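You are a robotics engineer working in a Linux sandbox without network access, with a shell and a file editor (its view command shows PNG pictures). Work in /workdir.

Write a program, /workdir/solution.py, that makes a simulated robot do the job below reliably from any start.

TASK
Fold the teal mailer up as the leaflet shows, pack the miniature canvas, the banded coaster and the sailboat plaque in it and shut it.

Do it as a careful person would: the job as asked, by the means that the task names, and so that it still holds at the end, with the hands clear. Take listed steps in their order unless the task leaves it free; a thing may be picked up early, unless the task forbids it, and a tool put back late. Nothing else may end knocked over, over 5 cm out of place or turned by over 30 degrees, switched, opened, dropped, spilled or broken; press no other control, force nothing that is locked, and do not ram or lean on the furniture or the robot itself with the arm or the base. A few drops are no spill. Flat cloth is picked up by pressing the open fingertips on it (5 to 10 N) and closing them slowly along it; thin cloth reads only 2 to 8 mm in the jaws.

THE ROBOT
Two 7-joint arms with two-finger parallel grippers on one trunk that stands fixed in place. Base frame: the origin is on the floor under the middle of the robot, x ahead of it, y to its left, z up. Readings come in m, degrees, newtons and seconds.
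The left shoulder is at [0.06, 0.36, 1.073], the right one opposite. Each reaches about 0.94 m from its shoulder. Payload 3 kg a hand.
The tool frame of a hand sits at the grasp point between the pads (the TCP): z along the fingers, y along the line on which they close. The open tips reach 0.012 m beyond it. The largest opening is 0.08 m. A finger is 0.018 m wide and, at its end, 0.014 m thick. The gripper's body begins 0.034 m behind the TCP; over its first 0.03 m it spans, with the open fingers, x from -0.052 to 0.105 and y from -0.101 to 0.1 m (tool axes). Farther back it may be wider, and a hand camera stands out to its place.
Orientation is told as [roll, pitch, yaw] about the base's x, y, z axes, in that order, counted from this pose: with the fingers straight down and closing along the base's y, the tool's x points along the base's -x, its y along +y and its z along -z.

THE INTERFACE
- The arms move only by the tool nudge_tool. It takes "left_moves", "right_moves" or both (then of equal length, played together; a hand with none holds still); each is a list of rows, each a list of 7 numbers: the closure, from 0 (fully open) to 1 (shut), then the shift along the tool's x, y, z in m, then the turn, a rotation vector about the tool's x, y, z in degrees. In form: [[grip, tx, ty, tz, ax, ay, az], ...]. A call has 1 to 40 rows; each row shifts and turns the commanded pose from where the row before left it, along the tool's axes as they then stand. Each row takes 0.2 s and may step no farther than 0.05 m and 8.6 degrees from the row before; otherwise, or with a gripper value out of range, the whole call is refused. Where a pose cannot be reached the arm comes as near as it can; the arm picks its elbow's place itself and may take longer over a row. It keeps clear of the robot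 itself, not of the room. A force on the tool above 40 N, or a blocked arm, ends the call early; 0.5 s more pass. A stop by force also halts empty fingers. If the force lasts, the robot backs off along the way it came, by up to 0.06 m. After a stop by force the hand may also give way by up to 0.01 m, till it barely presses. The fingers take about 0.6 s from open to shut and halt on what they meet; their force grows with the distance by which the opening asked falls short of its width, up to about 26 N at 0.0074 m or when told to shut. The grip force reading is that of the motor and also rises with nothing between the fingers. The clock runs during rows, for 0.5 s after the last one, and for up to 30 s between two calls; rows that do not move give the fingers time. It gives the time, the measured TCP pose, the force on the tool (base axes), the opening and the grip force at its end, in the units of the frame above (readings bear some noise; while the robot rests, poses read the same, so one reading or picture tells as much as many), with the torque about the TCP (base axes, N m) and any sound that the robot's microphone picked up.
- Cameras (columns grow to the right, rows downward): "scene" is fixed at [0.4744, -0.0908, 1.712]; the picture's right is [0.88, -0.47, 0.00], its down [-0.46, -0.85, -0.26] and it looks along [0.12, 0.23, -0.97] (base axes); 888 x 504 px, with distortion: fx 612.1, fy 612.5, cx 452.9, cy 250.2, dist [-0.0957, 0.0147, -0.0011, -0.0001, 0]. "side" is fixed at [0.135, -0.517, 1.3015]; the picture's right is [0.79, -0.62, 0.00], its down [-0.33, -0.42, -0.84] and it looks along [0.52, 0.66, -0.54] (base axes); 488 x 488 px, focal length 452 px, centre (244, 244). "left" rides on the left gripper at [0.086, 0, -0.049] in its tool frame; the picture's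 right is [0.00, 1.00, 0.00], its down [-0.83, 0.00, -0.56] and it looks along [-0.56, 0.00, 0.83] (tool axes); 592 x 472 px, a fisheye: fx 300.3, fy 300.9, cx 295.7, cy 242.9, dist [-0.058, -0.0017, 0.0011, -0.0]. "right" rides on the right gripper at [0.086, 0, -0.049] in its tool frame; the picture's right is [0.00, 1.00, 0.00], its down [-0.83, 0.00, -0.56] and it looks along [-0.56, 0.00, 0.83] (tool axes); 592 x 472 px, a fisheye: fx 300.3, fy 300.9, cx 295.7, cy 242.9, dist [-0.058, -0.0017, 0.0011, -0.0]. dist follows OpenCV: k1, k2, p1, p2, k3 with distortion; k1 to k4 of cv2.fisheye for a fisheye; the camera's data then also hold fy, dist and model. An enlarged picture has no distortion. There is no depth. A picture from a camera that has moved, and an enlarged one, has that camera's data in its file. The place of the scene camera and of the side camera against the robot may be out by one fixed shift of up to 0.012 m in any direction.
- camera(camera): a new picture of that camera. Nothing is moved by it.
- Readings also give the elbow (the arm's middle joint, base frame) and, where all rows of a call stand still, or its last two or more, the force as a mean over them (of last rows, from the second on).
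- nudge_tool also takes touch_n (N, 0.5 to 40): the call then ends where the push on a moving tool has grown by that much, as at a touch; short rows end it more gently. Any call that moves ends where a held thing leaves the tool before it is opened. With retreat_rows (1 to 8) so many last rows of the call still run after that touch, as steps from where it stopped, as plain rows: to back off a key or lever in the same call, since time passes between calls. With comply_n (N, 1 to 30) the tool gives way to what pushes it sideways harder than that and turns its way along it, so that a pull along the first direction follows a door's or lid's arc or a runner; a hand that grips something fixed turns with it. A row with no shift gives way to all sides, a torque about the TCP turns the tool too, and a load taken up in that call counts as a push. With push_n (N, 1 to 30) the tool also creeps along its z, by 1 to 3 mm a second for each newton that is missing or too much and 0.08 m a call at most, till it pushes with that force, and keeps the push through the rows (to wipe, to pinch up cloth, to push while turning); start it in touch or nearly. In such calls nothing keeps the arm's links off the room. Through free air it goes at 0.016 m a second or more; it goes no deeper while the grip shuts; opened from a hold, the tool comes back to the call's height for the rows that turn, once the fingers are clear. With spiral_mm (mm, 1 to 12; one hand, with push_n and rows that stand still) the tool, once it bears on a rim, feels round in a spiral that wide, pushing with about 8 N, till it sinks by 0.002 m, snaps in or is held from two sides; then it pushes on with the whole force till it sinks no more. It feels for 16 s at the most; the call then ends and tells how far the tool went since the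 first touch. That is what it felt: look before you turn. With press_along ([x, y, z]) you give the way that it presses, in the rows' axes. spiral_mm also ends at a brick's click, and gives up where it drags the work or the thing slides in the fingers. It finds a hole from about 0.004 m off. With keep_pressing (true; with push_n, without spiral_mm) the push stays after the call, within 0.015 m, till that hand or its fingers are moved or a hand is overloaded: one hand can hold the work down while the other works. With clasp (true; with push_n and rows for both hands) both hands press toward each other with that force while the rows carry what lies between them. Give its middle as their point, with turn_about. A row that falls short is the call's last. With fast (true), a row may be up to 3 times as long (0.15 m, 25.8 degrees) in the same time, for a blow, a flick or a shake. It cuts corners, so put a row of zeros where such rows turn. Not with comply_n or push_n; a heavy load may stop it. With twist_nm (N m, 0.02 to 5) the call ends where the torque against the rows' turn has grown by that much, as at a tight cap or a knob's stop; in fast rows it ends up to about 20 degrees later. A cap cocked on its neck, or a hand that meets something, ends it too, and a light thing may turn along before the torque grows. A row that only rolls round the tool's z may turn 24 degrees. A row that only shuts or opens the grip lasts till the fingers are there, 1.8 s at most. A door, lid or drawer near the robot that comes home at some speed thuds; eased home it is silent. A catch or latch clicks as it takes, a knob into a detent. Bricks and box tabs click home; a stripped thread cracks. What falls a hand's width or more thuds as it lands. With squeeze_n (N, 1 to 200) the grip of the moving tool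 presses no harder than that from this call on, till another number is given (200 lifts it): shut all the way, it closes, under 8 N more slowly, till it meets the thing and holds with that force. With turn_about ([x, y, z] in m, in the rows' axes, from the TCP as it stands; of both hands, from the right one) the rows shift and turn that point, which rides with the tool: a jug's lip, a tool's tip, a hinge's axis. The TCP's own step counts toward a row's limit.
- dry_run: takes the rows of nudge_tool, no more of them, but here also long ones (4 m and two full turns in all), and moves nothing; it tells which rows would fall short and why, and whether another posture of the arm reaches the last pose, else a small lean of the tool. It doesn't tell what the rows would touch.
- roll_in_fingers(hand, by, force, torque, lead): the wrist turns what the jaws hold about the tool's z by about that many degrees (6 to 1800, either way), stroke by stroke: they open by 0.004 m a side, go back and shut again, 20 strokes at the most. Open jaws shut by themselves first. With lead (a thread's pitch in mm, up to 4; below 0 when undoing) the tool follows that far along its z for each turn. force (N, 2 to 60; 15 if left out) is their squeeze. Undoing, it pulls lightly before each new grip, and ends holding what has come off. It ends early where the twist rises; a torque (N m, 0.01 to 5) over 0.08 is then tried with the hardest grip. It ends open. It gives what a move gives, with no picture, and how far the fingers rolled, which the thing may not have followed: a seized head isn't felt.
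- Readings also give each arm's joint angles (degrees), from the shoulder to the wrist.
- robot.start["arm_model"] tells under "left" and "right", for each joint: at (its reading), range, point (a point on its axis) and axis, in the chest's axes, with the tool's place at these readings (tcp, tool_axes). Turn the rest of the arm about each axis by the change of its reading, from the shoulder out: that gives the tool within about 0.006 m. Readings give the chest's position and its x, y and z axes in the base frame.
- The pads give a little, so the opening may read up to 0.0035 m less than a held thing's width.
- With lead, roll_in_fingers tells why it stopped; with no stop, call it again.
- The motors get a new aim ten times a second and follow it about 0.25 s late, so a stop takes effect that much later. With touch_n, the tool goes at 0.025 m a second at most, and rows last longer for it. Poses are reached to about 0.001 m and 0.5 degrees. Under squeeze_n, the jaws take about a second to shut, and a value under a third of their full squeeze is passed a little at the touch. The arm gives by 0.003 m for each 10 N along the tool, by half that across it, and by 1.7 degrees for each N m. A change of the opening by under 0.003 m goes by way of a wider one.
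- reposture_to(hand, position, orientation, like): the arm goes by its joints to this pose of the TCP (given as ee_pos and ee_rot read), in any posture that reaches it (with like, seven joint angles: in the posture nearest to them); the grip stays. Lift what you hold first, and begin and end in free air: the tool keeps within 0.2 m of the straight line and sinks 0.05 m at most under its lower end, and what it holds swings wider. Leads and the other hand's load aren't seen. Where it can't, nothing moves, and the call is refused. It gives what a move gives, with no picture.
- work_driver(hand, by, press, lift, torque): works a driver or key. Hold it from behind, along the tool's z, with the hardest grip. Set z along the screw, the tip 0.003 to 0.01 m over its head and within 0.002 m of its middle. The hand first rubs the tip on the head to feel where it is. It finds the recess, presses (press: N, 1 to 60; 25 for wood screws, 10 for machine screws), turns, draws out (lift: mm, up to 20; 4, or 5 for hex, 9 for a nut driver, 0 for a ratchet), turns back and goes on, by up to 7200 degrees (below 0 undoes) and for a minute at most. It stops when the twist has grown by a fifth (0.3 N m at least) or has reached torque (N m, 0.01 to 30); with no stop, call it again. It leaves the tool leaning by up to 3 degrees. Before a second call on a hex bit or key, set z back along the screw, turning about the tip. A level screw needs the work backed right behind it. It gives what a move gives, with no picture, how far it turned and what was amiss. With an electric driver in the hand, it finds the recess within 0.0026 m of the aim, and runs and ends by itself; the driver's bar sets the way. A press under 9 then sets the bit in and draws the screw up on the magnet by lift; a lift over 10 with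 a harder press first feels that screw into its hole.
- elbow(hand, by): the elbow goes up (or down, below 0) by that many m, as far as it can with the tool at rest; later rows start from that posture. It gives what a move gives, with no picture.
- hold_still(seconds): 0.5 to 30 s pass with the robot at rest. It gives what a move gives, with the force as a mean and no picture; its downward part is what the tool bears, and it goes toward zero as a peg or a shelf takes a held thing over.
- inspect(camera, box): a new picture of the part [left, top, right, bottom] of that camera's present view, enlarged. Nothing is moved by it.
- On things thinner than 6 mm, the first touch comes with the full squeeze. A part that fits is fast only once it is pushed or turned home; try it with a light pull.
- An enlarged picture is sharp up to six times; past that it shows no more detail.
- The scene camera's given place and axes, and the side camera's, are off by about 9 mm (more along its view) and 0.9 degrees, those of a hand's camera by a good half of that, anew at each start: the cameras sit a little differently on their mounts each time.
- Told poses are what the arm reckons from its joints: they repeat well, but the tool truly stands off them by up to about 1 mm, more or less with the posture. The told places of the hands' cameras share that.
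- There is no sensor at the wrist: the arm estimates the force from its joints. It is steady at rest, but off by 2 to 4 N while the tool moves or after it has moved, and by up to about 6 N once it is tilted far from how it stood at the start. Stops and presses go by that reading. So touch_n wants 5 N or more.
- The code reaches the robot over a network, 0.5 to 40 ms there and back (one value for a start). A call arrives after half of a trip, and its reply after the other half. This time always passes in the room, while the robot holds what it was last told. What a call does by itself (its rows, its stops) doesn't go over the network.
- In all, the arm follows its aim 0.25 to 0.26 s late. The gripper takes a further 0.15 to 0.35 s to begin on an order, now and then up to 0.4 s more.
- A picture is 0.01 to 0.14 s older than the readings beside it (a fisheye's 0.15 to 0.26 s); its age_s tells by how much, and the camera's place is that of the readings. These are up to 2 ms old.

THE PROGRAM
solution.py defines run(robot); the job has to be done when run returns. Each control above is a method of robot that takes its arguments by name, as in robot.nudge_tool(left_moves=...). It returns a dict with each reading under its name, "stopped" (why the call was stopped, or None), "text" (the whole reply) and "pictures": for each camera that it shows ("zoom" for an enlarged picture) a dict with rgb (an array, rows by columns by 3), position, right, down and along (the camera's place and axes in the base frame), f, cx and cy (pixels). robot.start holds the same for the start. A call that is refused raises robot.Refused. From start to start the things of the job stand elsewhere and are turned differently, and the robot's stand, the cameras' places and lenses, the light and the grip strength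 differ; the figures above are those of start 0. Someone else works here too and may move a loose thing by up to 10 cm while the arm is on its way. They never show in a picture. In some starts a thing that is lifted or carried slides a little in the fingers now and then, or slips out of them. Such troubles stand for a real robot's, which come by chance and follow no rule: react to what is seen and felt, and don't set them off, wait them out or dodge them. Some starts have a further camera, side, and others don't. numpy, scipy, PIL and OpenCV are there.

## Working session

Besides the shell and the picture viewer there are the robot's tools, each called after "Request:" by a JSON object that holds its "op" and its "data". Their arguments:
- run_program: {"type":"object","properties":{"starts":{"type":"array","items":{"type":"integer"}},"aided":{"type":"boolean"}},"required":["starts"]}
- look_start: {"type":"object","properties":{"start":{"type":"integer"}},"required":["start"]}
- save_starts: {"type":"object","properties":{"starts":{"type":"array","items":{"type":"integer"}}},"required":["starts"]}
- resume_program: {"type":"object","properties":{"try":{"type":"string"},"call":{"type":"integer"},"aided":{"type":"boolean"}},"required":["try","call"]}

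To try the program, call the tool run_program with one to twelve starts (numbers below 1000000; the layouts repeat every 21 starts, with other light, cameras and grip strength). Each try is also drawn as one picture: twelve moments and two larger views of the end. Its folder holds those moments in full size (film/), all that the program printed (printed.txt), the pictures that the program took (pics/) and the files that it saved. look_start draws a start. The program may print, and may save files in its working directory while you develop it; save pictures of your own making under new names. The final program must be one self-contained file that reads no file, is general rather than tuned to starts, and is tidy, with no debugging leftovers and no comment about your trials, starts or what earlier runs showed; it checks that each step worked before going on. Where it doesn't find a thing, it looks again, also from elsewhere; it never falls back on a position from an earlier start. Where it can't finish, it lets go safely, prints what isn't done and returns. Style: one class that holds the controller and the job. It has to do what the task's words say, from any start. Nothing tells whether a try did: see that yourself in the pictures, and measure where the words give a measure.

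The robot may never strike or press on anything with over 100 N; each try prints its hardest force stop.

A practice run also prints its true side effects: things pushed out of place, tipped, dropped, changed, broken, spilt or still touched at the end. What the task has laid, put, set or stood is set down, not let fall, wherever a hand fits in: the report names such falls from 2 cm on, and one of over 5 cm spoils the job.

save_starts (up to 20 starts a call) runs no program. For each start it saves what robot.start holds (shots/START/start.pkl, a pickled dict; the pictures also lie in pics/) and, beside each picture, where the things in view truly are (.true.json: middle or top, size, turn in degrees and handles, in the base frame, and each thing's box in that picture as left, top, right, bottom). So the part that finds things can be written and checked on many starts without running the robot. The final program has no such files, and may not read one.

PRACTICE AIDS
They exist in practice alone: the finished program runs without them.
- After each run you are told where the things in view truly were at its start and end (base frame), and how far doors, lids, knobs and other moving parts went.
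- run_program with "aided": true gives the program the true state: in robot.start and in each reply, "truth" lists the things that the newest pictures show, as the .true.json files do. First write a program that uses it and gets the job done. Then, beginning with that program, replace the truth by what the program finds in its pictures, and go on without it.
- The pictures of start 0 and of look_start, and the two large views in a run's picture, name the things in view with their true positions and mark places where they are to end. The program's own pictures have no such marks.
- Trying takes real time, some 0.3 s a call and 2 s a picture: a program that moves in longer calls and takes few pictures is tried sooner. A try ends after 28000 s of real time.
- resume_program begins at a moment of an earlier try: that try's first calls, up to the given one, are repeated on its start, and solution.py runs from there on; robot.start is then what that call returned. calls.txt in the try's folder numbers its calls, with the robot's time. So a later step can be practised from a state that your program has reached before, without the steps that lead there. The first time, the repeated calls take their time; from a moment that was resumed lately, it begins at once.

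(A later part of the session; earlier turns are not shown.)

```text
truly, at the start (base frame, m): teal mailer middle [0.465, 0.126, 0.741], turned 26.0 degrees; miniature canvas middle [0.7, -0.064, 0.748], turned 99.0 degrees; teal mailer inside top [0.464, 0.13, 0.743], turned 26.0 degrees; banded coaster middle [0.594, -0.056, 0.748], turned 111.0 degrees; sailboat plaque middle [0.509, -0.135, 0.749], turned -11.0 degrees; teal mailer right back ear middle [0.532, 0.252, 0.741], turned to 0.0 degrees (shut 90.0, open 0.0); teal mailer right lid wing middle [0.483, 0.324, 0.741], turned to 0.0 degrees (shut 90.0, open 0.0); teal mailer right inner wall middle [0.633, 0.208, 0.741], turned to 0.0 degrees (shut 90.0, open 0.0); teal mailer right wall top middle [0.605, 0.194, 0.741], turned to 0.0 degrees (shut 90.0, open 0.0); teal mailer right outer wall middle [0.575, 0.18, 0.741], turned to -0.0 degrees (shut 90.0, open 0.0); holed disc middle [0.585, 0.509, 0.75], turned -90.0 degrees; teal mailer lid middle [0.391, 0.278, 0.741], turned to -0.0 degrees (shut 90.0, open 0.0); teal mailer back wall middle [0.428, 0.203, 0.741], turned to -0.0 degrees (shut 90.0, open 0.0); teal mailer left front ear middle [0.399, 0.0, 0.741], turned to -0.0 degrees (shut 90.0, open 0.0); teal mailer tuck flap middle [0.356, 0.35, 0.741], turned to -0.0 degrees (shut 90.0, open 0.0); top knob middle [0.42, 0.514, 0.76], turned -90.0 degrees
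truly, at the end (base frame, m): teal mailer middle [0.492, 0.073, 0.741], turned -92.0 degrees; miniature canvas middle [0.496, 0.11, 0.751], turned 0.0 degrees; teal mailer inside top [0.496, 0.073, 0.743], turned -92.0 degrees; banded coaster middle [0.514, 0.033, 0.751], turned 112.0 degrees; sailboat plaque middle [0.467, 0.041, 0.752], turned -93.0 degrees; holed disc middle [0.585, 0.509, 0.75], turned -90.0 degrees; spacer tube middle [0.42, 0.588, 0.787], turned -90.0 degrees; top knob middle [0.42, 0.514, 0.76], turned -90.0 degrees; cast iron foot middle [0.565, 0.662, 0.819], turned -90.0 degrees; brush carousel leaflet middle [0.848, 0.662, 0.873], turned -90.0 degrees; ball ring middle [0.42, 0.662, 0.76], turned -90.0 degrees; teal mailer left wall top middle [0.496, 0.163, 0.8], turned to 84.0 degrees (shut 90.0, open 0.0); peg board middle [0.42, 0.662, 0.753], turned -90.0 degrees; teal mailer left back ear middle [0.527, 0.162, 0.769], turned to 89.5 degrees (shut 90.0, open 0.0); teal mailer left outer wall middle [0.496, 0.167, 0.771], turned to 89.5 degrees (shut 90.0, open 0.0); teal mailer left inner wall middle [0.496, 0.16, 0.772], turned to 95.2 degrees (shut 90.0, open 0.0)
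truly, parts that move: teal mailer right back ear turns from 90 (shut) to 0 (open) degrees: 0 at the start, 0 to 131.5 on the way, 89.5 at the end; teal mailer right lid wing turns from 90 (shut) to 0 (open) degrees: 0 at the start, -6.1 to 172 on the way, 103.2 at the end; teal mailer right inner wall turns from 90 (shut) to 0 (open) degrees: 0 at the start, -0.5 to 124.6 on the way, 95.6 at the end; teal mailer right wall top turns from 90 (shut) to 0 (open) degrees: 0 at the start, -0.5 to 85.3 on the way, 83.7 at the end; teal mailer right outer wall turns from 90 (shut) to 0 (open) degrees: -0 at the start, -1.6 to 90.5 on the way, 89.5 at the end; teal mailer lid turns from 90 (shut) to 0 (open) degrees: -0 at the start, -0 to 91.9 on the way, 91.9 at the end; teal mailer back wall turns from 90 (shut) to 0 (open) degrees: -0 at the start, -0 to 91.5 on the way, 90.6 at the end; teal mailer left front ear turns from 90 (shut) to 0 (open) degrees: -0 at the start, -21 to 134.6 on the way, 89.5 at the end
The mailer is folded, packed and shut.

start 151: the program ran to its end; ended at 707 s after 472 calls; force stops 0; side effects: none; picture: runs/136_start151/film.png
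truly, at the start (base frame, m): teal mailer middle [0.405, 0.165, 0.741], turned -60.0 degrees; miniature canvas middle [0.628, 0.031, 0.748], turned 78.0 degrees; teal mailer inside top [0.408, 0.167, 0.743], turned -60.0 degrees; banded coaster middle [0.694, -0.065, 0.748], turned -171.0 degrees; sailboat plaque middle [0.433, -0.156, 0.749], turned 130.0 degrees; teal mailer right inner wall middle [0.498, 0.003, 0.741], turned to 0.0 degrees (shut 90.0, open 0.0); teal mailer right wall top middle [0.482, 0.03, 0.741], turned to 0.0 degrees (shut 90.0, open 0.0); teal mailer right outer wall middle [0.466, 0.058, 0.741], turned to -0.0 degrees (shut 90.0, open 0.0); teal mailer right front ear middle [0.389, 0.023, 0.741], turned to -0.0 degrees (shut 90.0, open 0.0); teal mailer left lid wing middle [0.501, 0.339, 0.741], turned to 0.0 degrees (shut 90.0, open 0.0); teal mailer lid middle [0.552, 0.249, 0.741], turned to -0.0 degrees (shut 90.0, open 0.0); teal mailer tuck flap middle [0.622, 0.289, 0.741], turned to -0.0 degrees (shut 90.0, open 0.0); teal mailer right back ear middle [0.535, 0.107, 0.741], turned to 0.0 degrees (shut 90.0, open 0.0); teal mailer left back ear middle [0.421, 0.306, 0.741], turned to 0.0 degrees (shut 90.0, open 0.0); teal mailer back wall middle [0.479, 0.207, 0.741], turned to -0.0 degrees (shut 90.0, open 0.0); holed disc middle [0.535, 0.459, 0.75], turned -90.0 degrees
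truly, at the end (base frame, m): teal mailer middle [0.497, 0.079, 0.741], turned -93.0 degrees; miniature canvas middle [0.497, 0.118, 0.751], turned -1.0 degrees; teal mailer inside top [0.501, 0.079, 0.743], turned -93.0 degrees; banded coaster middle [0.518, 0.04, 0.751], turned 150.0 degrees; sailboat plaque middle [0.461, 0.047, 0.752], turned 87.0 degrees; holed disc middle [0.535, 0.459, 0.75], turned -90.0 degrees; brush carousel leaflet middle [0.799, 0.612, 0.873], turned -90.0 degrees; cast iron foot middle [0.515, 0.612, 0.819], turned -90.0 degrees; spacer tube middle [0.37, 0.538, 0.787], turned -90.0 degrees; top knob middle [0.37, 0.464, 0.76], turned -90.0 degrees; teal mailer left wall top middle [0.501, 0.169, 0.8], turned to 82.6 degrees (shut 90.0, open 0.0); ball ring middle [0.37, 0.612, 0.76], turned -90.0 degrees; teal mailer left back ear middle [0.532, 0.167, 0.769], turned to 89.5 degrees (shut 90.0, open 0.0); peg board middle [0.37, 0.612, 0.753], turned -90.0 degrees; teal mailer left outer wall middle [0.501, 0.172, 0.771], turned to 89.6 degrees (shut 90.0, open 0.0); teal mailer left inner wall middle [0.501, 0.165, 0.772], turned to 96.6 degrees (shut 90.0, open 0.0)
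truly, parts that move: teal mailer right inner wall turns from 90 (shut) to 0 (open) degrees: 0 at the start, 0 to 123.2 on the way, 94.2 at the end; teal mailer right wall top turns from 90 (shut) to 0 (open) degrees: 0 at the start, -0.5 to 87 on the way, 85.1 at the end; teal mailer right outer wall turns from 90 (shut) to 0 (open) degrees: -0 at the start, -2 to 90.5 on the way, 89.5 at the end; teal mailer right front ear turns from 90 (shut) to 0 (open) degrees: -0 at the start, -17.4 to 133.9 on the way, 89.5 at the end; teal mailer left lid wing turns from 90 (shut) to 0 (open) degrees: 0 at the start, -0.3 to 172 on the way, 91.3 at the end; teal mailer lid turns from 90 (shut) to 0 (open) degrees: -0 at the start, -1.1 to 91.2 on the way, 91.2 at the end; teal mailer tuck flap turns from 90 (shut) to 0 (open) degrees: -0 at the start, -0 to 114.1 on the way, 88.4 at the end; teal mailer right back ear turns from 90 (shut) to 0 (open) degrees: 0 at the start, 0 to 131.2 on the way, 89.5 at the end
The mailer is folded, packed and shut.

start 152: the program ran to its end; ended at 653 s after 441 calls; force stops 0; side effects: none; picture: runs/136_start152/film.png
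truly, at the start (base frame, m): teal mailer middle [0.668, 0.042, 0.741], turned -152.0 degrees; miniature canvas middle [0.689, -0.296, 0.748], turned 143.0 degrees; teal mailer inside top [0.67, 0.038, 0.743], turned -152.0 degrees; banded coaster middle [0.58, -0.223, 0.748], turned -61.0 degrees; sailboat plaque middle [0.435, -0.096, 0.749], turned 19.0 degrees; teal mailer right front ear middle [0.527, 0.061, 0.741], turned to -0.0 degrees (shut 90.0, open 0.0); teal mailer front wall middle [0.628, 0.117, 0.741], turned to 0.0 degrees (shut 90.0, open 0.0); teal mailer right outer wall middle [0.56, -0.016, 0.741], turned to -0.0 degrees (shut 90.0, open 0.0); teal mailer left front ear middle [0.729, 0.17, 0.741], turned to -0.0 degrees (shut 90.0, open 0.0); teal mailer right wall top middle [0.532, -0.032, 0.741], turned to 0.0 degrees (shut 90.0, open 0.0); teal mailer right inner wall middle [0.504, -0.047, 0.741], turned to 0.0 degrees (shut 90.0, open 0.0); teal mailer left outer wall middle [0.776, 0.1, 0.741], turned to -0.0 degrees (shut 90.0, open 0.0); teal mailer right back ear middle [0.607, -0.087, 0.741], turned to 0.0 degrees (shut 90.0, open 0.0); teal mailer back wall middle [0.709, -0.034, 0.741], turned to -0.0 degrees (shut 90.0, open 0.0); teal mailer left wall top middle [0.804, 0.115, 0.741], turned to 0.0 degrees (shut 90.0, open 0.0); teal mailer right lid wing middle [0.658, -0.157, 0.741], turned to 0.0 degrees (shut 90.0, open 0.0)
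truly, at the end (base frame, m): teal mailer middle [0.557, 0.005, 0.741], turned -92.0 degrees; miniature canvas middle [0.56, 0.046, 0.751], turned -180.0 degrees; teal mailer inside top [0.561, 0.005, 0.743], turned -92.0 degrees; banded coaster middle [0.579, -0.033, 0.751], turned -66.0 degrees; sailboat plaque middle [0.534, -0.025, 0.752], turned -90.0 degrees; light switch rocker middle [0.848, -0.546, 1.193], turned to 7.0 degrees (shut -7.0, open 7.0); top knob middle [0.873, 0.349, 0.76], turned -135.0 degrees; spacer tube middle [0.925, 0.401, 0.787], turned -135.0 degrees; teal mailer left wall top middle [0.56, 0.095, 0.8], turned to 89.2 degrees (shut 90.0, open 0.0); mailer leaflet middle [0.944, -0.266, 0.873], turned -133.0 degrees; teal mailer right wall top middle [0.554, -0.085, 0.8], turned to 83.5 degrees (shut 90.0, open 0.0); teal mailer left outer wall middle [0.56, 0.099, 0.771], turned to 89.5 degrees (shut 90.0, open 0.0)
truly, parts that move: teal mailer right front ear turns from 90 (shut) to 0 (open) degrees: -0 at the start, -16.4 to 134.5 on the way, 89.5 at the end; teal mailer front wall turns from 90 (shut) to 0 (open) degrees: 0 at the start, -36.8 to 144.1 on the way, 89 at the end; teal mailer right outer wall turns from 90 (shut) to 0 (open) degrees: -0 at the start, -2 to 90.6 on the way, 89.6 at the end; teal mailer left front ear turns from 90 (shut) to 0 (open) degrees: -0 at the start, -16.4 to 133.8 on the way, 89.5 at the end; teal mailer right wall top turns from 90 (shut) to 0 (open) degrees: 0 at the start, -0.6 to 85.4 on the way, 83.5 at the end; teal mailer right inner wall turns from 90 (shut) to 0 (open) degrees: 0 at the start, 0 to 124.9 on the way, 95.8 at the end; teal mailer left outer wall turns from 90 (shut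) to 0 (open) degrees: -0 at the start, -0.1 to 90.4 on the way, 89.5 at the end; teal mailer right back ear turns from 90 (shut) to 0 (open) degrees: 0 at the start, -0.2 to 133.2 on the way, 89.5 at the end
The mailer is folded, packed and shut.

start 153: the program ran to its end; ended at 671 s after 453 calls; force stops 0; side effects: none; picture: runs/136_start153/film.png
truly, at the start (base frame, m): teal mailer middle [0.556, 0.154, 0.741], turned -153.0 degrees; miniature canvas middle [0.71, -0.176, 0.748], turned -135.0 degrees; teal mailer inside top [0.558, 0.151, 0.743], turned -153.0 degrees; banded coaster middle [0.439, -0.198, 0.748], turned -29.0 degrees; sailboat plaque middle [0.554, -0.176, 0.749], turned 71.0 degrees; teal mailer front wall middle [0.518, 0.23, 0.741], turned to 0.0 degrees (shut 90.0, open 0.0); teal mailer right front ear middle [0.415, 0.178, 0.741], turned to -0.0 degrees (shut 90.0, open 0.0); teal mailer right outer wall middle [0.446, 0.099, 0.741], turned to -0.0 degrees (shut 90.0, open 0.0); teal mailer left front ear middle [0.621, 0.281, 0.741], turned to -0.0 degrees (shut 90.0, open 0.0); teal mailer back wall middle [0.594, 0.078, 0.741], turned to -0.0 degrees (shut 90.0, open 0.0); teal mailer right wall top middle [0.417, 0.085, 0.741], turned to 0.0 degrees (shut 90.0, open 0.0); teal mailer left outer wall middle [0.665, 0.209, 0.741], turned to -0.0 degrees (shut 90.0, open 0.0); teal mailer right back ear middle [0.491, 0.027, 0.741], turned to 0.0 degrees (shut 90.0, open 0.0); teal mailer right inner wall middle [0.389, 0.07, 0.741], turned to 0.0 degrees (shut 90.0, open 0.0); teal mailer left wall top middle [0.694, 0.224, 0.741], turned to 0.0 degrees (shut 90.0, open 0.0); teal mailer left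 back ear middle [0.696, 0.13, 0.741], turned to 0.0 degrees (shut 90.0, open 0.0)
truly, at the end (base frame, m): teal mailer middle [0.49, 0.087, 0.741], turned -92.0 degrees; miniature canvas middle [0.494, 0.125, 0.751], turned 180.0 degrees; teal mailer inside top [0.494, 0.087, 0.743], turned -92.0 degrees; banded coaster middle [0.512, 0.045, 0.751], turned -31.0 degrees; sailboat plaque middle [0.462, 0.053, 0.752], turned 88.0 degrees; holed disc middle [0.585, 0.409, 0.75], turned -90.0 degrees; cast iron foot middle [0.565, 0.562, 0.819], turned -90.0 degrees; spacer tube middle [0.42, 0.488, 0.787], turned -90.0 degrees; brush carousel leaflet middle [0.848, 0.562, 0.873], turned -90.0 degrees; top knob middle [0.42, 0.414, 0.76], turned -90.0 degrees; ball ring middle [0.42, 0.562, 0.76], turned -90.0 degrees; peg board middle [0.42, 0.562, 0.753], turned -90.0 degrees; bearing washer middle [0.42, 0.636, 0.759], turned -90.0 degrees; drip pan middle [0.585, 0.715, 0.752], turned -90.0 degrees; teal mailer left wall top middle [0.493, 0.177, 0.8], turned to 83.9 degrees (shut 90.0, open 0.0); teal mailer left back ear middle [0.525, 0.176, 0.769], turned to 89.5 degrees (shut 90.0, open 0.0)
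truly, parts that move: teal mailer front wall turns from 90 (shut) to 0 (open) degrees: 0 at the start, -36.4 to 143.8 on the way, 89.1 at the end; teal mailer right front ear turns from 90 (shut) to 0 (open) degrees: -0 at the start, -15.2 to 134.6 on the way, 89.5 at the end; teal mailer right outer wall turns from 90 (shut) to 0 (open) degrees: -0 at the start, -2 to 90.5 on the way, 89.5 at the end; teal mailer left front ear turns from 90 (shut) to 0 (open) degrees: -0 at the start, -15.2 to 134.1 on the way, 89.5 at the end; teal mailer back wall turns from 90 (shut) to 0 (open) degrees: -0 at the start, -0 to 91.4 on the way, 90.5 at the end; teal mailer right wall top turns from 90 (shut) to 0 (open) degrees: 0 at the start, -0.7 to 85.2 on the way, 83.4 at the end; teal mailer left outer wall turns from 90 (shut) to 0 (open) degrees: -0 at the start, -0.8 to 90.4 on the way, 89.5 at the end; teal mailer right back ear turns from 90 (shut) to 0 (open) degrees: 0 at the start, 0 to 131.9 on the way, 89.5 at the end
The mailer is folded, packed and shut.

start 154: the program ran to its end; ended at 704 s after 471 calls; force stops 0; side effects: none; picture: runs/136_start154/film.png
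truly, at the start (base frame, m): teal mailer middle [0.395, 0.149, 0.741], turned -118.0 degrees; miniature canvas middle [0.493, -0.161, 0.748], turned -142.0 degrees; teal mailer inside top [0.398, 0.147, 0.743], turned -118.0 degrees; banded coaster middle [0.552, -0.061, 0.748], turned 154.0 degrees; sailboat plaque middle [0.366, -0.127, 0.749], turned -178.0 degrees; teal mailer left inner wall middle [0.481, 0.315, 0.741], turned to 0.0 degrees (shut 90.0, open 0.0); teal mailer left wall top middle [0.466, 0.287, 0.741], turned to 0.0 degrees (shut 90.0, open 0.0); teal mailer left back ear middle [0.522, 0.212, 0.741], turned to 0.0 degrees (shut 90.0, open 0.0); holed disc middle [0.535, 0.459, 0.75], turned -90.0 degrees; teal mailer left outer wall middle [0.451, 0.258, 0.741], turned to -0.0 degrees (shut 90.0, open 0.0); teal mailer left lid wing middle [0.593, 0.162, 0.741], turned to 0.0 degrees (shut 90.0, open 0.0); teal mailer left front ear middle [0.373, 0.29, 0.741], turned to -0.0 degrees (shut 90.0, open 0.0); top knob middle [0.37, 0.464, 0.76], turned -90.0 degrees; teal mailer back wall middle [0.471, 0.11, 0.741], turned to -0.0 degrees (shut 90.0, open 0.0); mailer leaflet middle [0.842, 0.135, 0.873], turned -91.0 degrees; teal mailer lid middle [0.545, 0.071, 0.741], turned to -0.0 degrees (shut 90.0, open 0.0)
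truly, at the end (base frame, m): teal mailer middle [0.49, 0.08, 0.741], turned -91.0 degrees; miniature canvas middle [0.491, 0.118, 0.751], turned -179.0 degrees; teal mailer inside top [0.494, 0.08, 0.743], turned -91.0 degrees; banded coaster middle [0.513, 0.037, 0.751], turned 151.0 degrees; sailboat plaque middle [0.464, 0.046, 0.752], turned 89.0 degrees; holed disc middle [0.535, 0.459, 0.75], turned -90.0 degrees; brush carousel leaflet middle [0.798, 0.612, 0.873], turned -90.0 degrees; cast iron foot middle [0.515, 0.612, 0.819], turned -90.0 degrees; spacer tube middle [0.37, 0.538, 0.787], turned -90.0 degrees; top knob middle [0.37, 0.464, 0.76], turned -90.0 degrees; teal mailer left wall top middle [0.492, 0.17, 0.8], turned to 85.1 degrees (shut 90.0, open 0.0); ball ring middle [0.37, 0.612, 0.76], turned -90.0 degrees; teal mailer left back ear middle [0.523, 0.17, 0.769], turned to 89.5 degrees (shut 90.0, open 0.0); peg board middle [0.37, 0.612, 0.753], turned -90.0 degrees; teal mailer left outer wall middle [0.492, 0.174, 0.771], turned to 89.5 degrees (shut 90.0, open 0.0); teal mailer left inner wall middle [0.492, 0.167, 0.772], turned to 94.1 degrees (shut 90.0, open 0.0)
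truly, parts that move: teal mailer left inner wall turns from 90 (shut) to 0 (open) degrees: 0 at the start, 0 to 109.9 on the way, 94.1 at the end; teal mailer left wall top turns from 90 (shut) to 0 (open) degrees: 0 at the start, -0.6 to 91.7 on the way, 85.1 at the end; teal mailer left back ear turns from 90 (shut) to 0 (open) degrees: 0 at the start, -0.2 to 131.5 on the way, 89.5 at the end; teal mailer left outer wall turns from 90 (shut) to 0 (open) degrees: -0 at the start, -2 to 90.4 on the way, 89.5 at the end; teal mailer left lid wing turns from 90 (shut) to 0 (open) degrees: 0 at the start, 0 to 172 on the way, 92.7 at the end; teal mailer left front ear turns from 90 (shut) to 0 (open) degrees: -0 at the start, -15.4 to 133.7 on the way, 89.5 at the end; teal mailer back wall turns from 90 (shut) to 0 (open) degrees: -0 at the start, -0 to 91.5 on the way, 91 at the end; teal mailer lid turns from 90 (shut) to 0 (open) degrees: -0 at the start, -0 to 91.4 on the way, 91.4 at the end
The mailer is folded, packed and shut.

start 155: the program ran to its end; ended at 641 s after 440 calls; force stops 0; side effects: none; picture: runs/136_start155/film.png
truly, at the start (base frame, m): teal mailer middle [0.504, 0.18, 0.741], turned -89.0 degrees; miniature canvas middle [0.714, -0.089, 0.748], turned -118.0 degrees; teal mailer inside top [0.508, 0.181, 0.743], turned -89.0 degrees; banded coaster middle [0.514, -0.156, 0.748], turned 57.0 degrees; sailboat plaque middle [0.439, -0.141, 0.749], turned -77.0 degrees; teal mailer left outer wall middle [0.502, 0.303, 0.741], turned to -0.0 degrees (shut 90.0, open 0.0); teal mailer left wall top middle [0.501, 0.335, 0.741], turned to 0.0 degrees (shut 90.0, open 0.0); teal mailer left inner wall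 middle [0.501, 0.367, 0.741], turned to 0.0 degrees (shut 90.0, open 0.0); teal mailer left back ear middle [0.586, 0.297, 0.741], turned to 0.0 degrees (shut 90.0, open 0.0); teal mailer left front ear middle [0.418, 0.294, 0.741], turned to -0.0 degrees (shut 90.0, open 0.0); top knob middle [0.47, 0.464, 0.76], turned -90.0 degrees; teal mailer back wall middle [0.589, 0.182, 0.741], turned to -0.0 degrees (shut 90.0, open 0.0); teal mailer left lid wing middle [0.672, 0.286, 0.741], turned to 0.0 degrees (shut 90.0, open 0.0); teal mailer front wall middle [0.418, 0.179, 0.741], turned to 0.0 degrees (shut 90.0, open 0.0); spacer tube middle [0.47, 0.538, 0.787], turned -90.0 degrees; holed disc middle [0.635, 0.459, 0.75], turned -90.0 degrees
truly, at the end (base frame, m): teal mailer middle [0.497, 0.077, 0.741], turned -93.0 degrees; teal mailer inside top [0.501, 0.077, 0.743], turned -93.0 degrees; banded coaster middle [0.517, 0.033, 0.751], turned 56.0 degrees; sailboat plaque middle [0.47, 0.046, 0.752], turned -93.0 degrees; holed disc middle [0.635, 0.459, 0.75], turned -90.0 degrees; spacer tube middle [0.47, 0.538, 0.787], turned -90.0 degrees; top knob middle [0.47, 0.464, 0.76], turned -90.0 degrees; cast iron foot middle [0.615, 0.612, 0.819], turned -90.0 degrees; ball ring middle [0.47, 0.612, 0.76], turned -90.0 degrees; peg board middle [0.47, 0.612, 0.753], turned -90.0 degrees; brush carousel leaflet middle [0.898, 0.612, 0.873], turned -90.0 degrees; bearing washer middle [0.47, 0.686, 0.759], turned -90.0 degrees; teal mailer left wall top middle [0.502, 0.167, 0.8], turned to 82.7 degrees (shut 90.0, open 0.0); teal mailer left back ear middle [0.533, 0.165, 0.769], turned to 89.5 degrees (shut 90.0, open 0.0); teal mailer left outer wall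 middle [0.502, 0.17, 0.771], turned to 89.6 degrees (shut 90.0, open 0.0); teal mailer left inner wall middle [0.501, 0.163, 0.772], turned to 96.5 degrees (shut 90.0, open 0.0)
truly, parts that move: teal mailer left outer wall turns from 90 (shut) to 0 (open) degrees: -0 at the start, -1.2 to 90.4 on the way, 89.6 at the end; teal mailer left wall top turns from 90 (shut) to 0 (open) degrees: 0 at the start, -1.3 to 92.1 on the way, 82.7 at the end; teal mailer left inner wall turns from 90 (shut) to 0 (open) degrees: 0 at the start, -0.8 to 111.6 on the way, 96.5 at the end; teal mailer left back ear turns from 90 (shut) to 0 (open) degrees: 0 at the start, -0.2 to 134.4 on the way, 89.5 at the end; teal mailer left front ear turns from 90 (shut) to 0 (open) degrees: -0 at the start, -11.4 to 133.6 on the way, 89.5 at the end; teal mailer back wall turns from 90 (shut) to 0 (open) degrees: -0 at the start, -0 to 91.5 on the way, 91 at the end; teal mailer left lid wing turns from 90 (shut) to 0 (open) degrees: 0 at the start, -0.1 to 172 on the way, 92.1 at the end; teal mailer front wall turns from 90 (shut) to 0 (open) degrees: 0 at the start, -36 to 142 on the way, 88.8 at the end
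The mailer is folded, packed and shut.

start 156: the program ran to its end; ended at 685 s after 468 calls; force stops 0; side effects: none; picture: runs/136_start156/film.png
truly, at the start (base frame, m): teal mailer middle [0.386, 0.144, 0.741], turned -97.0 degrees; miniature canvas middle [0.359, -0.134, 0.748], turned 41.0 degrees; teal mailer inside top [0.39, 0.144, 0.743], turned -97.0 degrees; banded coaster middle [0.556, -0.099, 0.748], turned 23.0 degrees; sailboat plaque middle [0.489, -0.12, 0.749], turned 89.0 degrees; teal mailer left lid wing middle [0.568, 0.225, 0.741], turned to 0.0 degrees (shut 90.0, open 0.0); teal mailer right inner wall middle [0.362, -0.041, 0.741], turned to 0.0 degrees (shut 90.0, open 0.0); teal mailer left back ear middle [0.484, 0.248, 0.741], turned to 0.0 degrees (shut 90.0, open 0.0); teal mailer right wall top middle [0.366, -0.009, 0.741], turned to 0.0 degrees (shut 90.0, open 0.0); holed disc middle [0.535, 0.459, 0.75], turned -90.0 degrees; teal mailer lid middle [0.554, 0.123, 0.741], turned to -0.0 degrees (shut 90.0, open 0.0); teal mailer right back ear middle [0.455, 0.02, 0.741], turned to 0.0 degrees (shut 90.0, open 0.0); teal mailer tuck flap middle [0.634, 0.113, 0.741], turned to -0.0 degrees (shut 90.0, open 0.0); teal mailer left inner wall middle [0.41, 0.33, 0.741], turned to 0.0 degrees (shut 90.0, open 0.0); teal mailer left wall top middle [0.406, 0.298, 0.741], turned to 0.0 degrees (shut 90.0, open 0.0); teal mailer right lid wing middle [0.542, 0.02, 0.741], turned to 0.0 degrees (shut 90.0, open 0.0)
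truly, at the end (base frame, m): teal mailer middle [0.497, 0.085, 0.741], turned -94.0 degrees; miniature canvas middle [0.502, 0.123, 0.751], turned -3.0 degrees; teal mailer inside top [0.501, 0.085, 0.743], turned -94.0 degrees; banded coaster middle [0.517, 0.043, 0.751], turned 4.0 degrees; sailboat plaque middle [0.467, 0.055, 0.752], turned 86.0 degrees; holed disc middle [0.535, 0.459, 0.75], turned -90.0 degrees; brush carousel leaflet middle [0.799, 0.612, 0.873], turned -90.0 degrees; cast iron foot middle [0.515, 0.612, 0.819], turned -90.0 degrees; spacer tube middle [0.37, 0.538, 0.787], turned -90.0 degrees; top knob middle [0.37, 0.464, 0.76], turned -90.0 degrees; teal mailer left wall top middle [0.502, 0.175, 0.8], turned to 83.2 degrees (shut 90.0, open 0.0); ball ring middle [0.37, 0.612, 0.76], turned -90.0 degrees; teal mailer left back ear middle [0.533, 0.173, 0.769], turned to 89.5 degrees (shut 90.0, open 0.0); teal mailer left outer wall middle [0.502, 0.179, 0.771], turned to 89.6 degrees (shut 90.0, open 0.0); teal mailer left inner wall middle [0.502, 0.172, 0.772], turned to 96.1 degrees (shut 90.0, open 0.0); peg board middle [0.37, 0.612, 0.753], turned -90.0 degrees
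truly, parts that move: teal mailer left lid wing turns from 90 (shut) to 0 (open) degrees: 0 at the start, -0.1 to 172 on the way, 93.6 at the end; teal mailer right inner wall turns from 90 (shut) to 0 (open) degrees: 0 at the start, -0.8 to 123.7 on the way, 99.4 at the end; teal mailer left back ear turns from 90 (shut) to 0 (open) degrees: 0 at the start, -0.1 to 133.1 on the way, 89.5 at the end; teal mailer right wall top turns from 90 (shut) to 0 (open) degrees: 0 at the start, -0.5 to 80.6 on the way, 79.8 at the end; teal mailer lid turns from 90 (shut) to 0 (open) degrees: -0 at the start, -0 to 91.1 on the way, 91.1 at the end; teal mailer right back ear turns from 90 (shut) to 0 (open) degrees: 0 at the start, 0 to 132 on the way, 89.5 at the end; teal mailer tuck flap turns from 90 (shut) to 0 (open) degrees: -0 at the start, -0 to 114.2 on the way, 88.4 at the end; teal mailer left inner wall turns from 90 (shut) to 0 (open) degrees: 0 at the start, 0 to 112 on the way, 96.1 at the end
The mailer is folded, packed and shut.

start 157: the program ran to its end; ended at 747 s after 507 calls; force stops 2, the hardest at 40 N; side effects: none; picture: runs/136_start157/film.png
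truly, at the start (base frame, m): teal mailer middle [0.48, 0.098, 0.741], turned -39.0 degrees; miniature canvas middle [0.532, -0.133, 0.748], turned -103.0 degrees; teal mailer inside top [0.483, 0.101, 0.743], turned -39.0 degrees; banded coaster middle [0.314, 0.001, 0.748], turned -166.0 degrees; sailboat plaque middle [0.402, -0.101, 0.749], turned -28.0 degrees; teal mailer left lid wing middle [0.508, 0.295, 0.741], turned to 0.0 degrees (shut 90.0, open 0.0); teal mailer left back ear middle [0.445, 0.236, 0.741], turned to 0.0 degrees (shut 90.0, open 0.0); teal mailer back wall middle [0.534, 0.164, 0.741], turned to -0.0 degrees (shut 90.0, open 0.0); teal mailer lid middle [0.588, 0.229, 0.741], turned to -0.0 degrees (shut 90.0, open 0.0); teal mailer tuck flap middle [0.639, 0.291, 0.741], turned to -0.0 degrees (shut 90.0, open 0.0); teal mailer left outer wall middle [0.385, 0.176, 0.741], turned to -0.0 degrees (shut 90.0, open 0.0); teal mailer left wall top middle [0.36, 0.196, 0.741], turned to 0.0 degrees (shut 90.0, open 0.0); teal mailer right lid wing middle [0.668, 0.164, 0.741], turned to 0.0 degrees (shut 90.0, open 0.0); teal mailer left inner wall middle [0.336, 0.217, 0.741], turned to 0.0 degrees (shut 90.0, open 0.0); teal mailer right back ear middle [0.622, 0.09, 0.741], turned to 0.0 degrees (shut 90.0, open 0.0); teal mailer left front ear middle [0.338, 0.106, 0.741], turned to -0.0 degrees (shut 90.0, open 0.0)
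truly, at the end (base frame, m): teal mailer middle [0.496, 0.075, 0.741], turned -92.0 degrees; miniature canvas middle [0.495, 0.111, 0.751], turned 179.0 degrees; teal mailer inside top [0.5, 0.075, 0.743], turned -92.0 degrees; banded coaster middle [0.522, 0.025, 0.751], turned -173.0 degrees; sailboat plaque middle [0.466, 0.045, 0.752], turned -92.0 degrees; holed disc middle [0.535, 0.459, 0.75], turned -90.0 degrees; brush carousel leaflet middle [0.799, 0.612, 0.873], turned -90.0 degrees; cast iron foot middle [0.515, 0.612, 0.819], turned -90.0 degrees; spacer tube middle [0.37, 0.538, 0.787], turned -90.0 degrees; top knob middle [0.37, 0.464, 0.76], turned -90.0 degrees; ball ring middle [0.37, 0.612, 0.76], turned -90.0 degrees; teal mailer left wall top middle [0.5, 0.165, 0.8], turned to 85.9 degrees (shut 90.0, open 0.0); peg board middle [0.37, 0.612, 0.753], turned -90.0 degrees; teal mailer left back ear middle [0.53, 0.164, 0.769], turned to 89.5 degrees (shut 90.0, open 0.0); teal mailer left outer wall middle [0.5, 0.169, 0.771], turned to 89.5 degrees (shut 90.0, open 0.0); teal mailer left lid wing middle [0.497, 0.156, 0.781], turned to 92.9 degrees (shut 90.0, open 0.0)
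truly, parts that move: teal mailer left lid wing turns from 90 (shut) to 0 (open) degrees: 0 at the start, -0.2 to 172 on the way, 92.9 at the end; teal mailer left back ear turns from 90 (shut) to 0 (open) degrees: 0 at the start, -0.2 to 131.2 on the way, 89.5 at the end; teal mailer back wall turns from 90 (shut) to 0 (open) degrees: -0 at the start, -0 to 91.5 on the way, 91.3 at the end; teal mailer lid turns from 90 (shut) to 0 (open) degrees: -0 at the start, -0.1 to 85.6 on the way, 85.4 at the end; teal mailer tuck flap turns from 90 (shut) to 0 (open) degrees: -0 at the start, -0 to 115.1 on the way, 93.8 at the end; teal mailer left outer wall turns from 90 (shut) to 0 (open) degrees: -0 at the start, -1.9 to 90.4 on the way, 89.5 at the end; teal mailer left wall top turns from 90 (shut) to 0 (open) degrees: 0 at the start, -0.6 to 92.9 on the way, 85.9 at the end; teal mailer right lid wing turns from 90 (shut) to 0 (open) degrees: 0 at the start, -5.9 to 172 on the way, 103.4 at the end
Trying again: stopped in row 1 (right hand): the force on the tool passed its limit at 40 N (the readings are from after the stop); the commanded pose is now the measured one.
The mailer is folded, packed and shut.

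start 158: the program ran to its end; ended at 749 s after 505 calls; force stops 1, the hardest at 40 N; side effects: none; picture: runs/136_start158/film.png
truly, at the start (base frame, m): teal mailer middle [0.391, 0.138, 0.741], turned -91.0 degrees; miniature canvas middle [0.67, -0.128, 0.748], turned -156.0 degrees; teal mailer inside top [0.395, 0.138, 0.743], turned -91.0 degrees; banded coaster middle [0.64, -0.042, 0.748], turned 84.0 degrees; sailboat plaque middle [0.455, -0.146, 0.749], turned 91.0 degrees; teal mailer left lid wing middle [0.564, 0.237, 0.741], turned to 0.0 degrees (shut 90.0, open 0.0); teal mailer left back ear middle [0.478, 0.251, 0.741], turned to 0.0 degrees (shut 90.0, open 0.0); teal mailer back wall middle [0.476, 0.136, 0.741], turned to -0.0 degrees (shut 90.0, open 0.0); teal mailer lid middle [0.56, 0.134, 0.741], turned to -0.0 degrees (shut 90.0, open 0.0); teal mailer left outer wall middle [0.394, 0.261, 0.741], turned to -0.0 degrees (shut 90.0, open 0.0); teal mailer tuck flap middle [0.64, 0.132, 0.741], turned to -0.0 degrees (shut 90.0, open 0.0); teal mailer right inner wall middle [0.386, -0.048, 0.741], turned to 0.0 degrees (shut 90.0, open 0.0); teal mailer left wall top middle [0.394, 0.293, 0.741], turned to 0.0 degrees (shut 90.0, open 0.0); teal mailer left inner wall middle [0.395, 0.325, 0.741], turned to 0.0 degrees (shut 90.0, open 0.0); teal mailer right lid wing middle [0.559, 0.031, 0.741], turned to 0.0 degrees (shut 90.0, open 0.0); teal mailer right wall top middle [0.387, -0.017, 0.741], turned to 0.0 degrees (shut 90.0, open 0.0)
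truly, at the end (base frame, m): teal mailer middle [0.501, 0.071, 0.741], turned -92.0 degrees; miniature canvas middle [0.505, 0.109, 0.751], turned 178.0 degrees; teal mailer inside top [0.505, 0.071, 0.743], turned -92.0 degrees; banded coaster middle [0.523, 0.03, 0.751], turned 76.0 degrees; sailboat plaque middle [0.471, 0.044, 0.752], turned 87.0 degrees; holed disc middle [0.535, 0.459, 0.75], turned -90.0 degrees; brush carousel leaflet middle [0.799, 0.612, 0.873], turned -90.0 degrees; cast iron foot middle [0.515, 0.612, 0.819], turned -90.0 degrees; spacer tube middle [0.37, 0.538, 0.787], turned -90.0 degrees; top knob middle [0.37, 0.464, 0.76], turned -90.0 degrees; ball ring middle [0.37, 0.612, 0.76], turned -90.0 degrees; teal mailer left wall top middle [0.504, 0.161, 0.8], turned to 87.2 degrees (shut 90.0, open 0.0); peg board middle [0.37, 0.612, 0.753], turned -90.0 degrees; teal mailer left back ear middle [0.535, 0.16, 0.769], turned to 89.5 degrees (shut 90.0, open 0.0); teal mailer left outer wall middle [0.504, 0.165, 0.771], turned to 89.5 degrees (shut 90.0, open 0.0); teal mailer left inner wall middle [0.504, 0.157, 0.771], turned to 92.1 degrees (shut 90.0, open 0.0)
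truly, parts that move: teal mailer left lid wing turns from 90 (shut) to 0 (open) degrees: 0 at the start, -0.1 to 172 on the way, 91.4 at the end; teal mailer left back ear turns from 90 (shut) to 0 (open) degrees: 0 at the start, -0.6 to 131.8 on the way, 89.5 at the end; teal mailer back wall turns from 90 (shut) to 0 (open) degrees: -0 at the start, -0 to 91.5 on the way, 91.3 at the end; teal mailer lid turns from 90 (shut) to 0 (open) degrees: -0 at the start, -1.3 to 91.2 on the way, 91.1 at the end; teal mailer left outer wall turns from 90 (shut) to 0 (open) degrees: -0 at the start, -1.3 to 90.4 on the way, 89.5 at the end; teal mailer tuck flap turns from 90 (shut) to 0 (open) degrees: -0 at the start, -0 to 115.8 on the way, 88.4 at the end; teal mailer right inner wall turns from 90 (shut) to 0 (open) degrees: 0 at the start, 0 to 124.3 on the way, 97.5 at the end; teal mailer left wall top turns from 90 (shut) to 0 (open) degrees: 0 at the start, -0.8 to 95 on the way, 87.2 at the end
Trying again: the front wall slipped from the fingers.
Trying again: stopped in row 8 (right hand): the force on the tool passed its limit at 40 N (the readings are from after the stop); the commanded pose is now the measured one.
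The mailer is folded, packed and shut.
```

View /workdir/runs/136_start157/film.png

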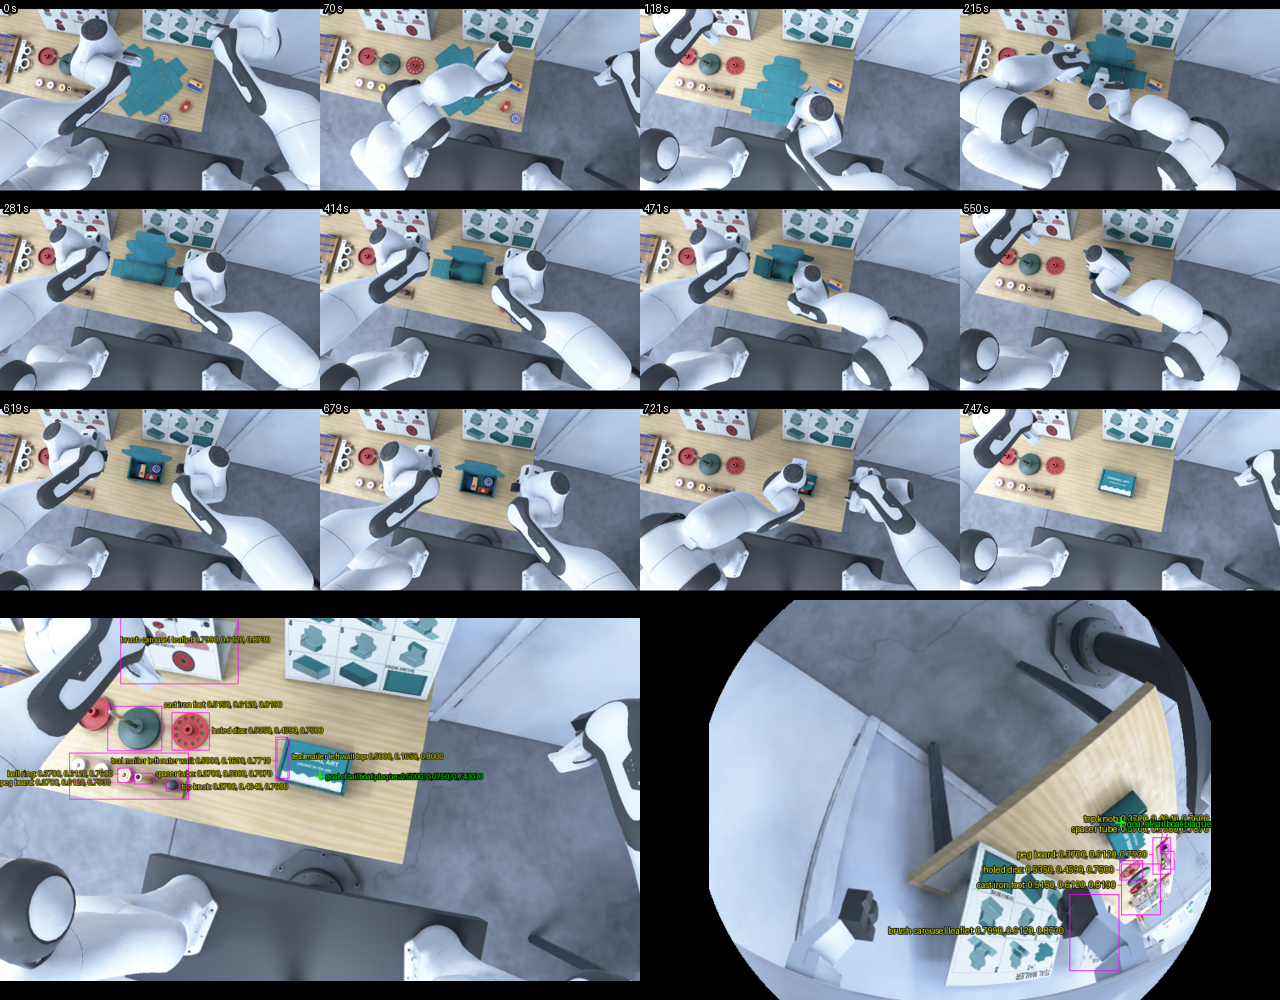

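```bash
cd /workdir && for s in 148 157 158; do echo == $s; grep -n -i "stop\|force" runs/136_start$s/calls.txt | cut -c1-220 | tail -12; done; ls runs/136_start157 runs/136_start157/film; cat src/k_lid.py
```

```text
== 148
== 157
== 158
runs/136_start157:
calls.txt
film
film.png
pics
printed.txt
solution.py

runs/136_start157/film:
00_0s.png
01_70s.png
02_118s.png
03_215s.png
04_281s.png
05_414s.png
06_471s.png
07_550s.png
08_619s.png
09_679s.png
10_721s.png
11_747s.png

    # ------------------------------------------------------------------ the lid

    def tilt(self):
        """How far the lid leans over the tray."""
        return self.state['back'] + self.state['lid'] - 90

    def on_lid(self, tilt, up, ahead, y=0, back=None):
        """The point that lies up along the lid, at this tilt, and ahead of its inner face."""
        x, z = vec(56.6, 1.5) + 58 * unit(back or self.state['back']) + up * unit(90 + tilt) + ahead * unit(180 + tilt)
        return vec(x, y, z)

    def both(self, way, speed=180):
        self.move({k: way(k) for k in HAND}, speed)

    def bend_wings(self):
        """Both hands pinch the wings and start their creases."""
        def grip(k, angle, gap=0, out=0):
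            pose = self.pose(self.on_lid(tilt, 74, 0, 114 * k), -90 * k, (0, 50 * k), gap, (0, 0, out))
            pose = self.turned(pose, self.on_lid(tilt, 74, 0, 82 * k), (0, 0, angle * k))
            return self.turned(pose, self.on_lid(tilt, 74, 0), (0, -tilt, 0))

        tilt = self.tilt()
        self.both(lambda k: [grip(k, 0, 50, 70), grip(k, 0, 50)])
        self.both(lambda k: grip(k, 0))
        self.both(lambda k: [grip(k, angle) for angle in (15, 30, 42, 52)], 60)
        self.both(lambda k: [grip(k, 38), grip(k, 24)], 60)
        self.both(lambda k: [grip(k, 24, 30), grip(k, 24, 30, 45)], 60)

    def astride_lid(self, k, tilt, y, ahead, gap):
        """Hand k comes from the side, with its front pad this far ahead of the lid."""
        return self.pose(self.on_lid(tilt, 70, ahead - gap / 2, y * k), -90 * k, (0, 68 * k), gap)

    def let_go_wing(self, k, tilt):
        self.stay(k, 1.2, 76)
        self.move({k: [self.astride_lid(k, tilt, y, 62, 76) for y in (56, 130)]}, 60)

    def clamp_wings(self, tilt):
        """The front fingers sweep the wings in; both hands then clamp them flat on the lid, which sets them square."""
        for _ in range(3):
            self.both(lambda k: [self.astride_lid(k, tilt, 150, 9, 58)] * 2)
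            for step in ((130, 10, 58), (118, 25, 58), (102, 35, 58), (86, 37, 58), (71, 35, 58), (70, 27, 38)):
                self.both(lambda k: self.astride_lid(k, tilt, *step), 50)
            self.both(lambda k: [self.astride_lid(k, tilt, *step) for step in [(60, 27, 31)] * 3 + [(50, 28, 31)]], 25)
            self.both(lambda k: [self.opened(self.astride_lid(k, tilt, 50, 4.5, 6), 0)] * 8, 50)
            if all(0.004 < self.reading(k, 'opening') < 0.011 for k in HAND):
                return
            for k in HAND:
                self.let_go_wing(k, tilt)
        raise RuntimeError('a wing was not clamped on the lid')

    def astride_tuck(self, tilt, tuck, back=88):
        """The left hand's fingertips on the outside of lid and tuck flap, either side of their crease."""
        lean, down, along = 20 - 0.6 * tilt, -unit(90 + tilt), unit(90 + tilt + tuck)
        corner = self.on_lid(tilt, 109.4, 0, 0, back)[::2] - 1.5 * (down + along) / abs(np.linalg.det([down, along]))
        on_tuck, on_lid = np.linalg.solve(np.c_[along, -down], 40 * unit(180 - lean))
        x, z = corner + (on_tuck * along + on_lid * down) / 2
        return self.pose((x, 0, z), -90, (lean, 0), 40)

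    def fold_tuck(self, tilt):
        """The left hand sweeps the tuck flap over, no farther than need be: its spring holds the lid shut."""
        def sweep(angle, radius, edge):
            up, ahead = radius * unit(angle) + 1.5 * unit(angle - 90)
            return self.pose(self.on_lid(tilt, 109.4 + up, ahead), -90, (15, 0), 40, (0, -20 - edge, TIP))

        self.move({1: [self.pose((40, 190, 210), -90, (0, 45), 40), self.pose((85, 110, 255), -90, (10, 15), 40),
                       self.raised(sweep(-15, 46, 14), 35), sweep(-12, 44, 14)]})
        steps = (10, 44, 14), (35, 45, 14), (55, 45, 14), (75, 46, 14), (90, 35, 0), (100, 38, 0)
        self.move({1: [sweep(*step) for step in steps]}, 60)
        self.move({1: [self.astride_tuck(tilt, tuck, self.state['back']) for tuck in (106, 119, 119, 119, 119, 110)]}, 30)

    def watch_lid(self, *tucks):
        self.measure(['right', 'scene'], {'lid': (self.state['lid'],), 'tuck': (110, *tucks)})

    def lower_lid(self):
        """Carries lid and tuck flap down till the wings are in the tray."""
        self.watch_lid(50)
        if self.state['tuck'] < 70 and self.tilt() < 20:
            raise RuntimeError('the tuck flap did not fold')
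        reached = min(self.tilt() + 3, 40)
        self.move({1: [self.astride_tuck(tilt, 110) for tilt in (10, 20, 30, 42) if tilt > reached]}, 50)
        self.state.update(back=89, lid=42)
        self.watch_lid()

    def tuck_in(self):
        """Leads the tuck flap in behind the front wall and presses the lid home."""
        def pressing(tilt, lean):
            return self.pose(self.on_lid(tilt, 74, -1.5, 0, 88), -90, (lean, 0), 60, (0, 30, TIP))

        self.move({1: self.astride_tuck(52, 112)}, 50)
        self.state['lid'] = 52
        self.watch_lid()
        self.move({1: [self.astride_tuck(*step) for step in ((58, 114), (64, 114), (71, 108))]}, 50)
        self.move({1: [pressing(73, -8), pressing(80, 3), pressing(85, 8)]}, 30)
        self.move({1: pressing(95, 8)}, 10, touch_n=15)
        self.wait(3)
        self.lift(1, 70)

    def place_tray(self):
        """Slides the tray to where both hands can work on the lid."""
        place = self.best_place(lambda p: self.crowding(TRAY, p, 0) + self.overhang(TRAY, p, 0, 8), vec(490, 70))
        if np.linalg.norm((self.place() - place) * (1, 1, 8)) > 65:
            self.shift_tray(place)

    def shut(self):
        self.look([1, -1], height=220)
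        if all(self.state.get(('wing', k), 0) < 15 for k in HAND):
            self.bend_wings()
            self.look([1, -1], {('wing', k): (23,) for k in HAND}, height=220)
        tilt = self.tilt()
        self.clamp_wings(tilt)
        self.let_go_wing(1, tilt)
        self.state.update({('wing', 1): 93, ('wing', -1): 172})
        self.look([1], {'lid': (self.state['lid'] + 4,)}, height=220)
        tilt = self.tilt()
        self.fold_tuck(tilt)
        self.let_go_wing(-1, tilt)
        self.move({-1: self.pose((0, -240, 170), 90, (0, -35), 76)})
        self.state.update({('wing', -1): 98, 'tuck': 110})
        self.lower_lid()
        self.tuck_in()
        self.state.update({'back': 90, 'tuck': 88, ('wing', 1): 95, ('wing', -1): 95})
        self.look([1, -1], {'lid': (90, 75, 55, 30)}, 15)
        if self.tilt() < 80:
            raise RuntimeError('the lid did not stay shut')
```

```bash
cd /workdir && tail -42 runs/136_start157/calls.txt | cut -c1-200; ls runs/136_start157/pics | grep png | tail -24 | tr '\n' ' '; cat src/z_run.py; cat mont.py
```

```text
466 696.2 s nudge_tool
467 698.5 s nudge_tool
468 700.4 s nudge_tool
469 701.4 s hold_still
470 701.4 s camera
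471 701.4 s camera
472 704.9 s nudge_tool
473 707.4 s nudge_tool
474 709.7 s nudge_tool
475 712.2 s nudge_tool
476 714.5 s nudge_tool
477 716.0 s nudge_tool
478 717.0 s hold_still
479 717.0 s camera
480 717.0 s camera
481 719.5 s nudge_tool
482 720.5 s hold_still
483 720.5 s camera
484 720.5 s camera
485 721.6 s nudge_tool
486 722.6 s hold_still
487 722.6 s camera
488 722.6 s camera
489 724.1 s nudge_tool
490 725.6 s nudge_tool
491 727.4 s nudge_tool
492 730.9 s hold_still
493 731.7 s nudge_tool
494 732.6 s nudge_tool
495 734.6 s nudge_tool
496 735.6 s hold_still
497 735.6 s camera
498 735.6 s camera
499 735.6 s camera
500 737.8 s nudge_tool
501 738.5 s nudge_tool
502 739.2 s nudge_tool
503 740.7 s nudge_tool
504 741.4 s nudge_tool
505 742.1 s nudge_tool
506 744.5 s nudge_tool
507 747.3 s nudge_tool
455_right.png 456_left.png 460_right.png 462_right.png 463_scene.png 473_left.png 474_scene.png 477_left.png 478_right.png 479_scene.png 487_left.png 488_right.png 489_scene.png 503_left.png 504_scene.png 512_right.png 513_scene.png 516_right.png 517_scene.png 520_right.png 521_scene.png 530_left.png 531_right.png 532_scene.png 
    # ------------------------------------------------------------------ the job

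    def withdraw(self):
        """Sets down whatever is still held, lets go and takes both hands up."""
        for k in HAND:
            with contextlib.suppress(Blocked, self.robot.Refused):
                here = self.where(k)
                if self.gap[k] == 0 and self.reading(k, 'opening') > 0.04:
                    self.move({k: self.raised(here, TABLE + TIP - here[2])}, 15, touch_n=6)
                self.stay(k, 1, min(self.reading(k, 'opening') * 1000 + 20, 80), squeeze_n=200)
            with contextlib.suppress(Blocked, self.robot.Refused):
                self.lift(k, max(TABLE + 180 - self.where(k)[2], 10))
        with contextlib.suppress(Blocked, self.robot.Refused):
            self.rest(1, -1)

    def attempt(self, step, creases):
        """Does a step. After a failure it lets go, measures the creases worked on and takes the step up again."""
        for tries_left in (2, 1, 0):
            try:
                return step()
            except (RuntimeError, self.robot.Refused) as error:
                if not tries_left:
                    raise
                print(f'Trying again: {error}.')
            self.withdraw()
            if creases:
                self.look([1, -1], {name: (self.state.get(name, 0), 5, 30, 55, 85) for name in creases}, 15, 220)

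    def steps(self):
        """name: (what does it, the creases that it works on)."""
        def side(k):
            return lambda: self.fold_side(k), [(name, k) for name in ('outer', 'rim', 'inner')] + ['front', 'back']

        return {
            'slide the blank to the edge': (self.lay_out, []),
            'raise the front wall': (self.raise_front, ['front']),
            'raise the back wall': (self.raise_back, ['back', 'front', 'lid']),
            'set the front crease': (self.crease_front, ['front']),
            'fold the ears': (self.fold_ears, [(ear, k) for ear in ('front ear', 'back ear') for k in HAND]),
            'fold the right side': side(-1),
            'fold the left side': side(1),
            'pack the things': (self.pack_all, ['lid']),
            'place the tray': (self.place_tray, ['lid']),
            'shut the lid': (self.shut, ['lid', 'tuck', ('wing', 1), ('wing', -1)]),
        }

    def do(self):
        steps = self.steps()
        for number, (step, creases) in enumerate(steps.values()):
            try:
                self.attempt(step, creases)
            except (RuntimeError, self.robot.Refused) as error:
                print(f"Stopped: {error}. Not done: {', '.join(list(steps)[number:])}.")
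                break
        else:
            print('The mailer is folded, packed and shut.')
        self.withdraw()


def run(robot):
    MailerJob(robot).do()
import sys,cv2,numpy as np
ims=[cv2.imread(f) for f in sys.argv[1:]]; h=400
ims=[cv2.resize(i,(int(i.shape[1]*h/i.shape[0]),h)) for i in ims]
rows=[np.hstack(ims[i:i+3]) for i in range(0,len(ims),3)]; w=max(r.shape[1] for r in rows)
cv2.imwrite('/workdir/v/a.png',np.vstack([np.pad(r,((0,0),(0,w-r.shape[1]),(0,0))) for r in rows]))
```

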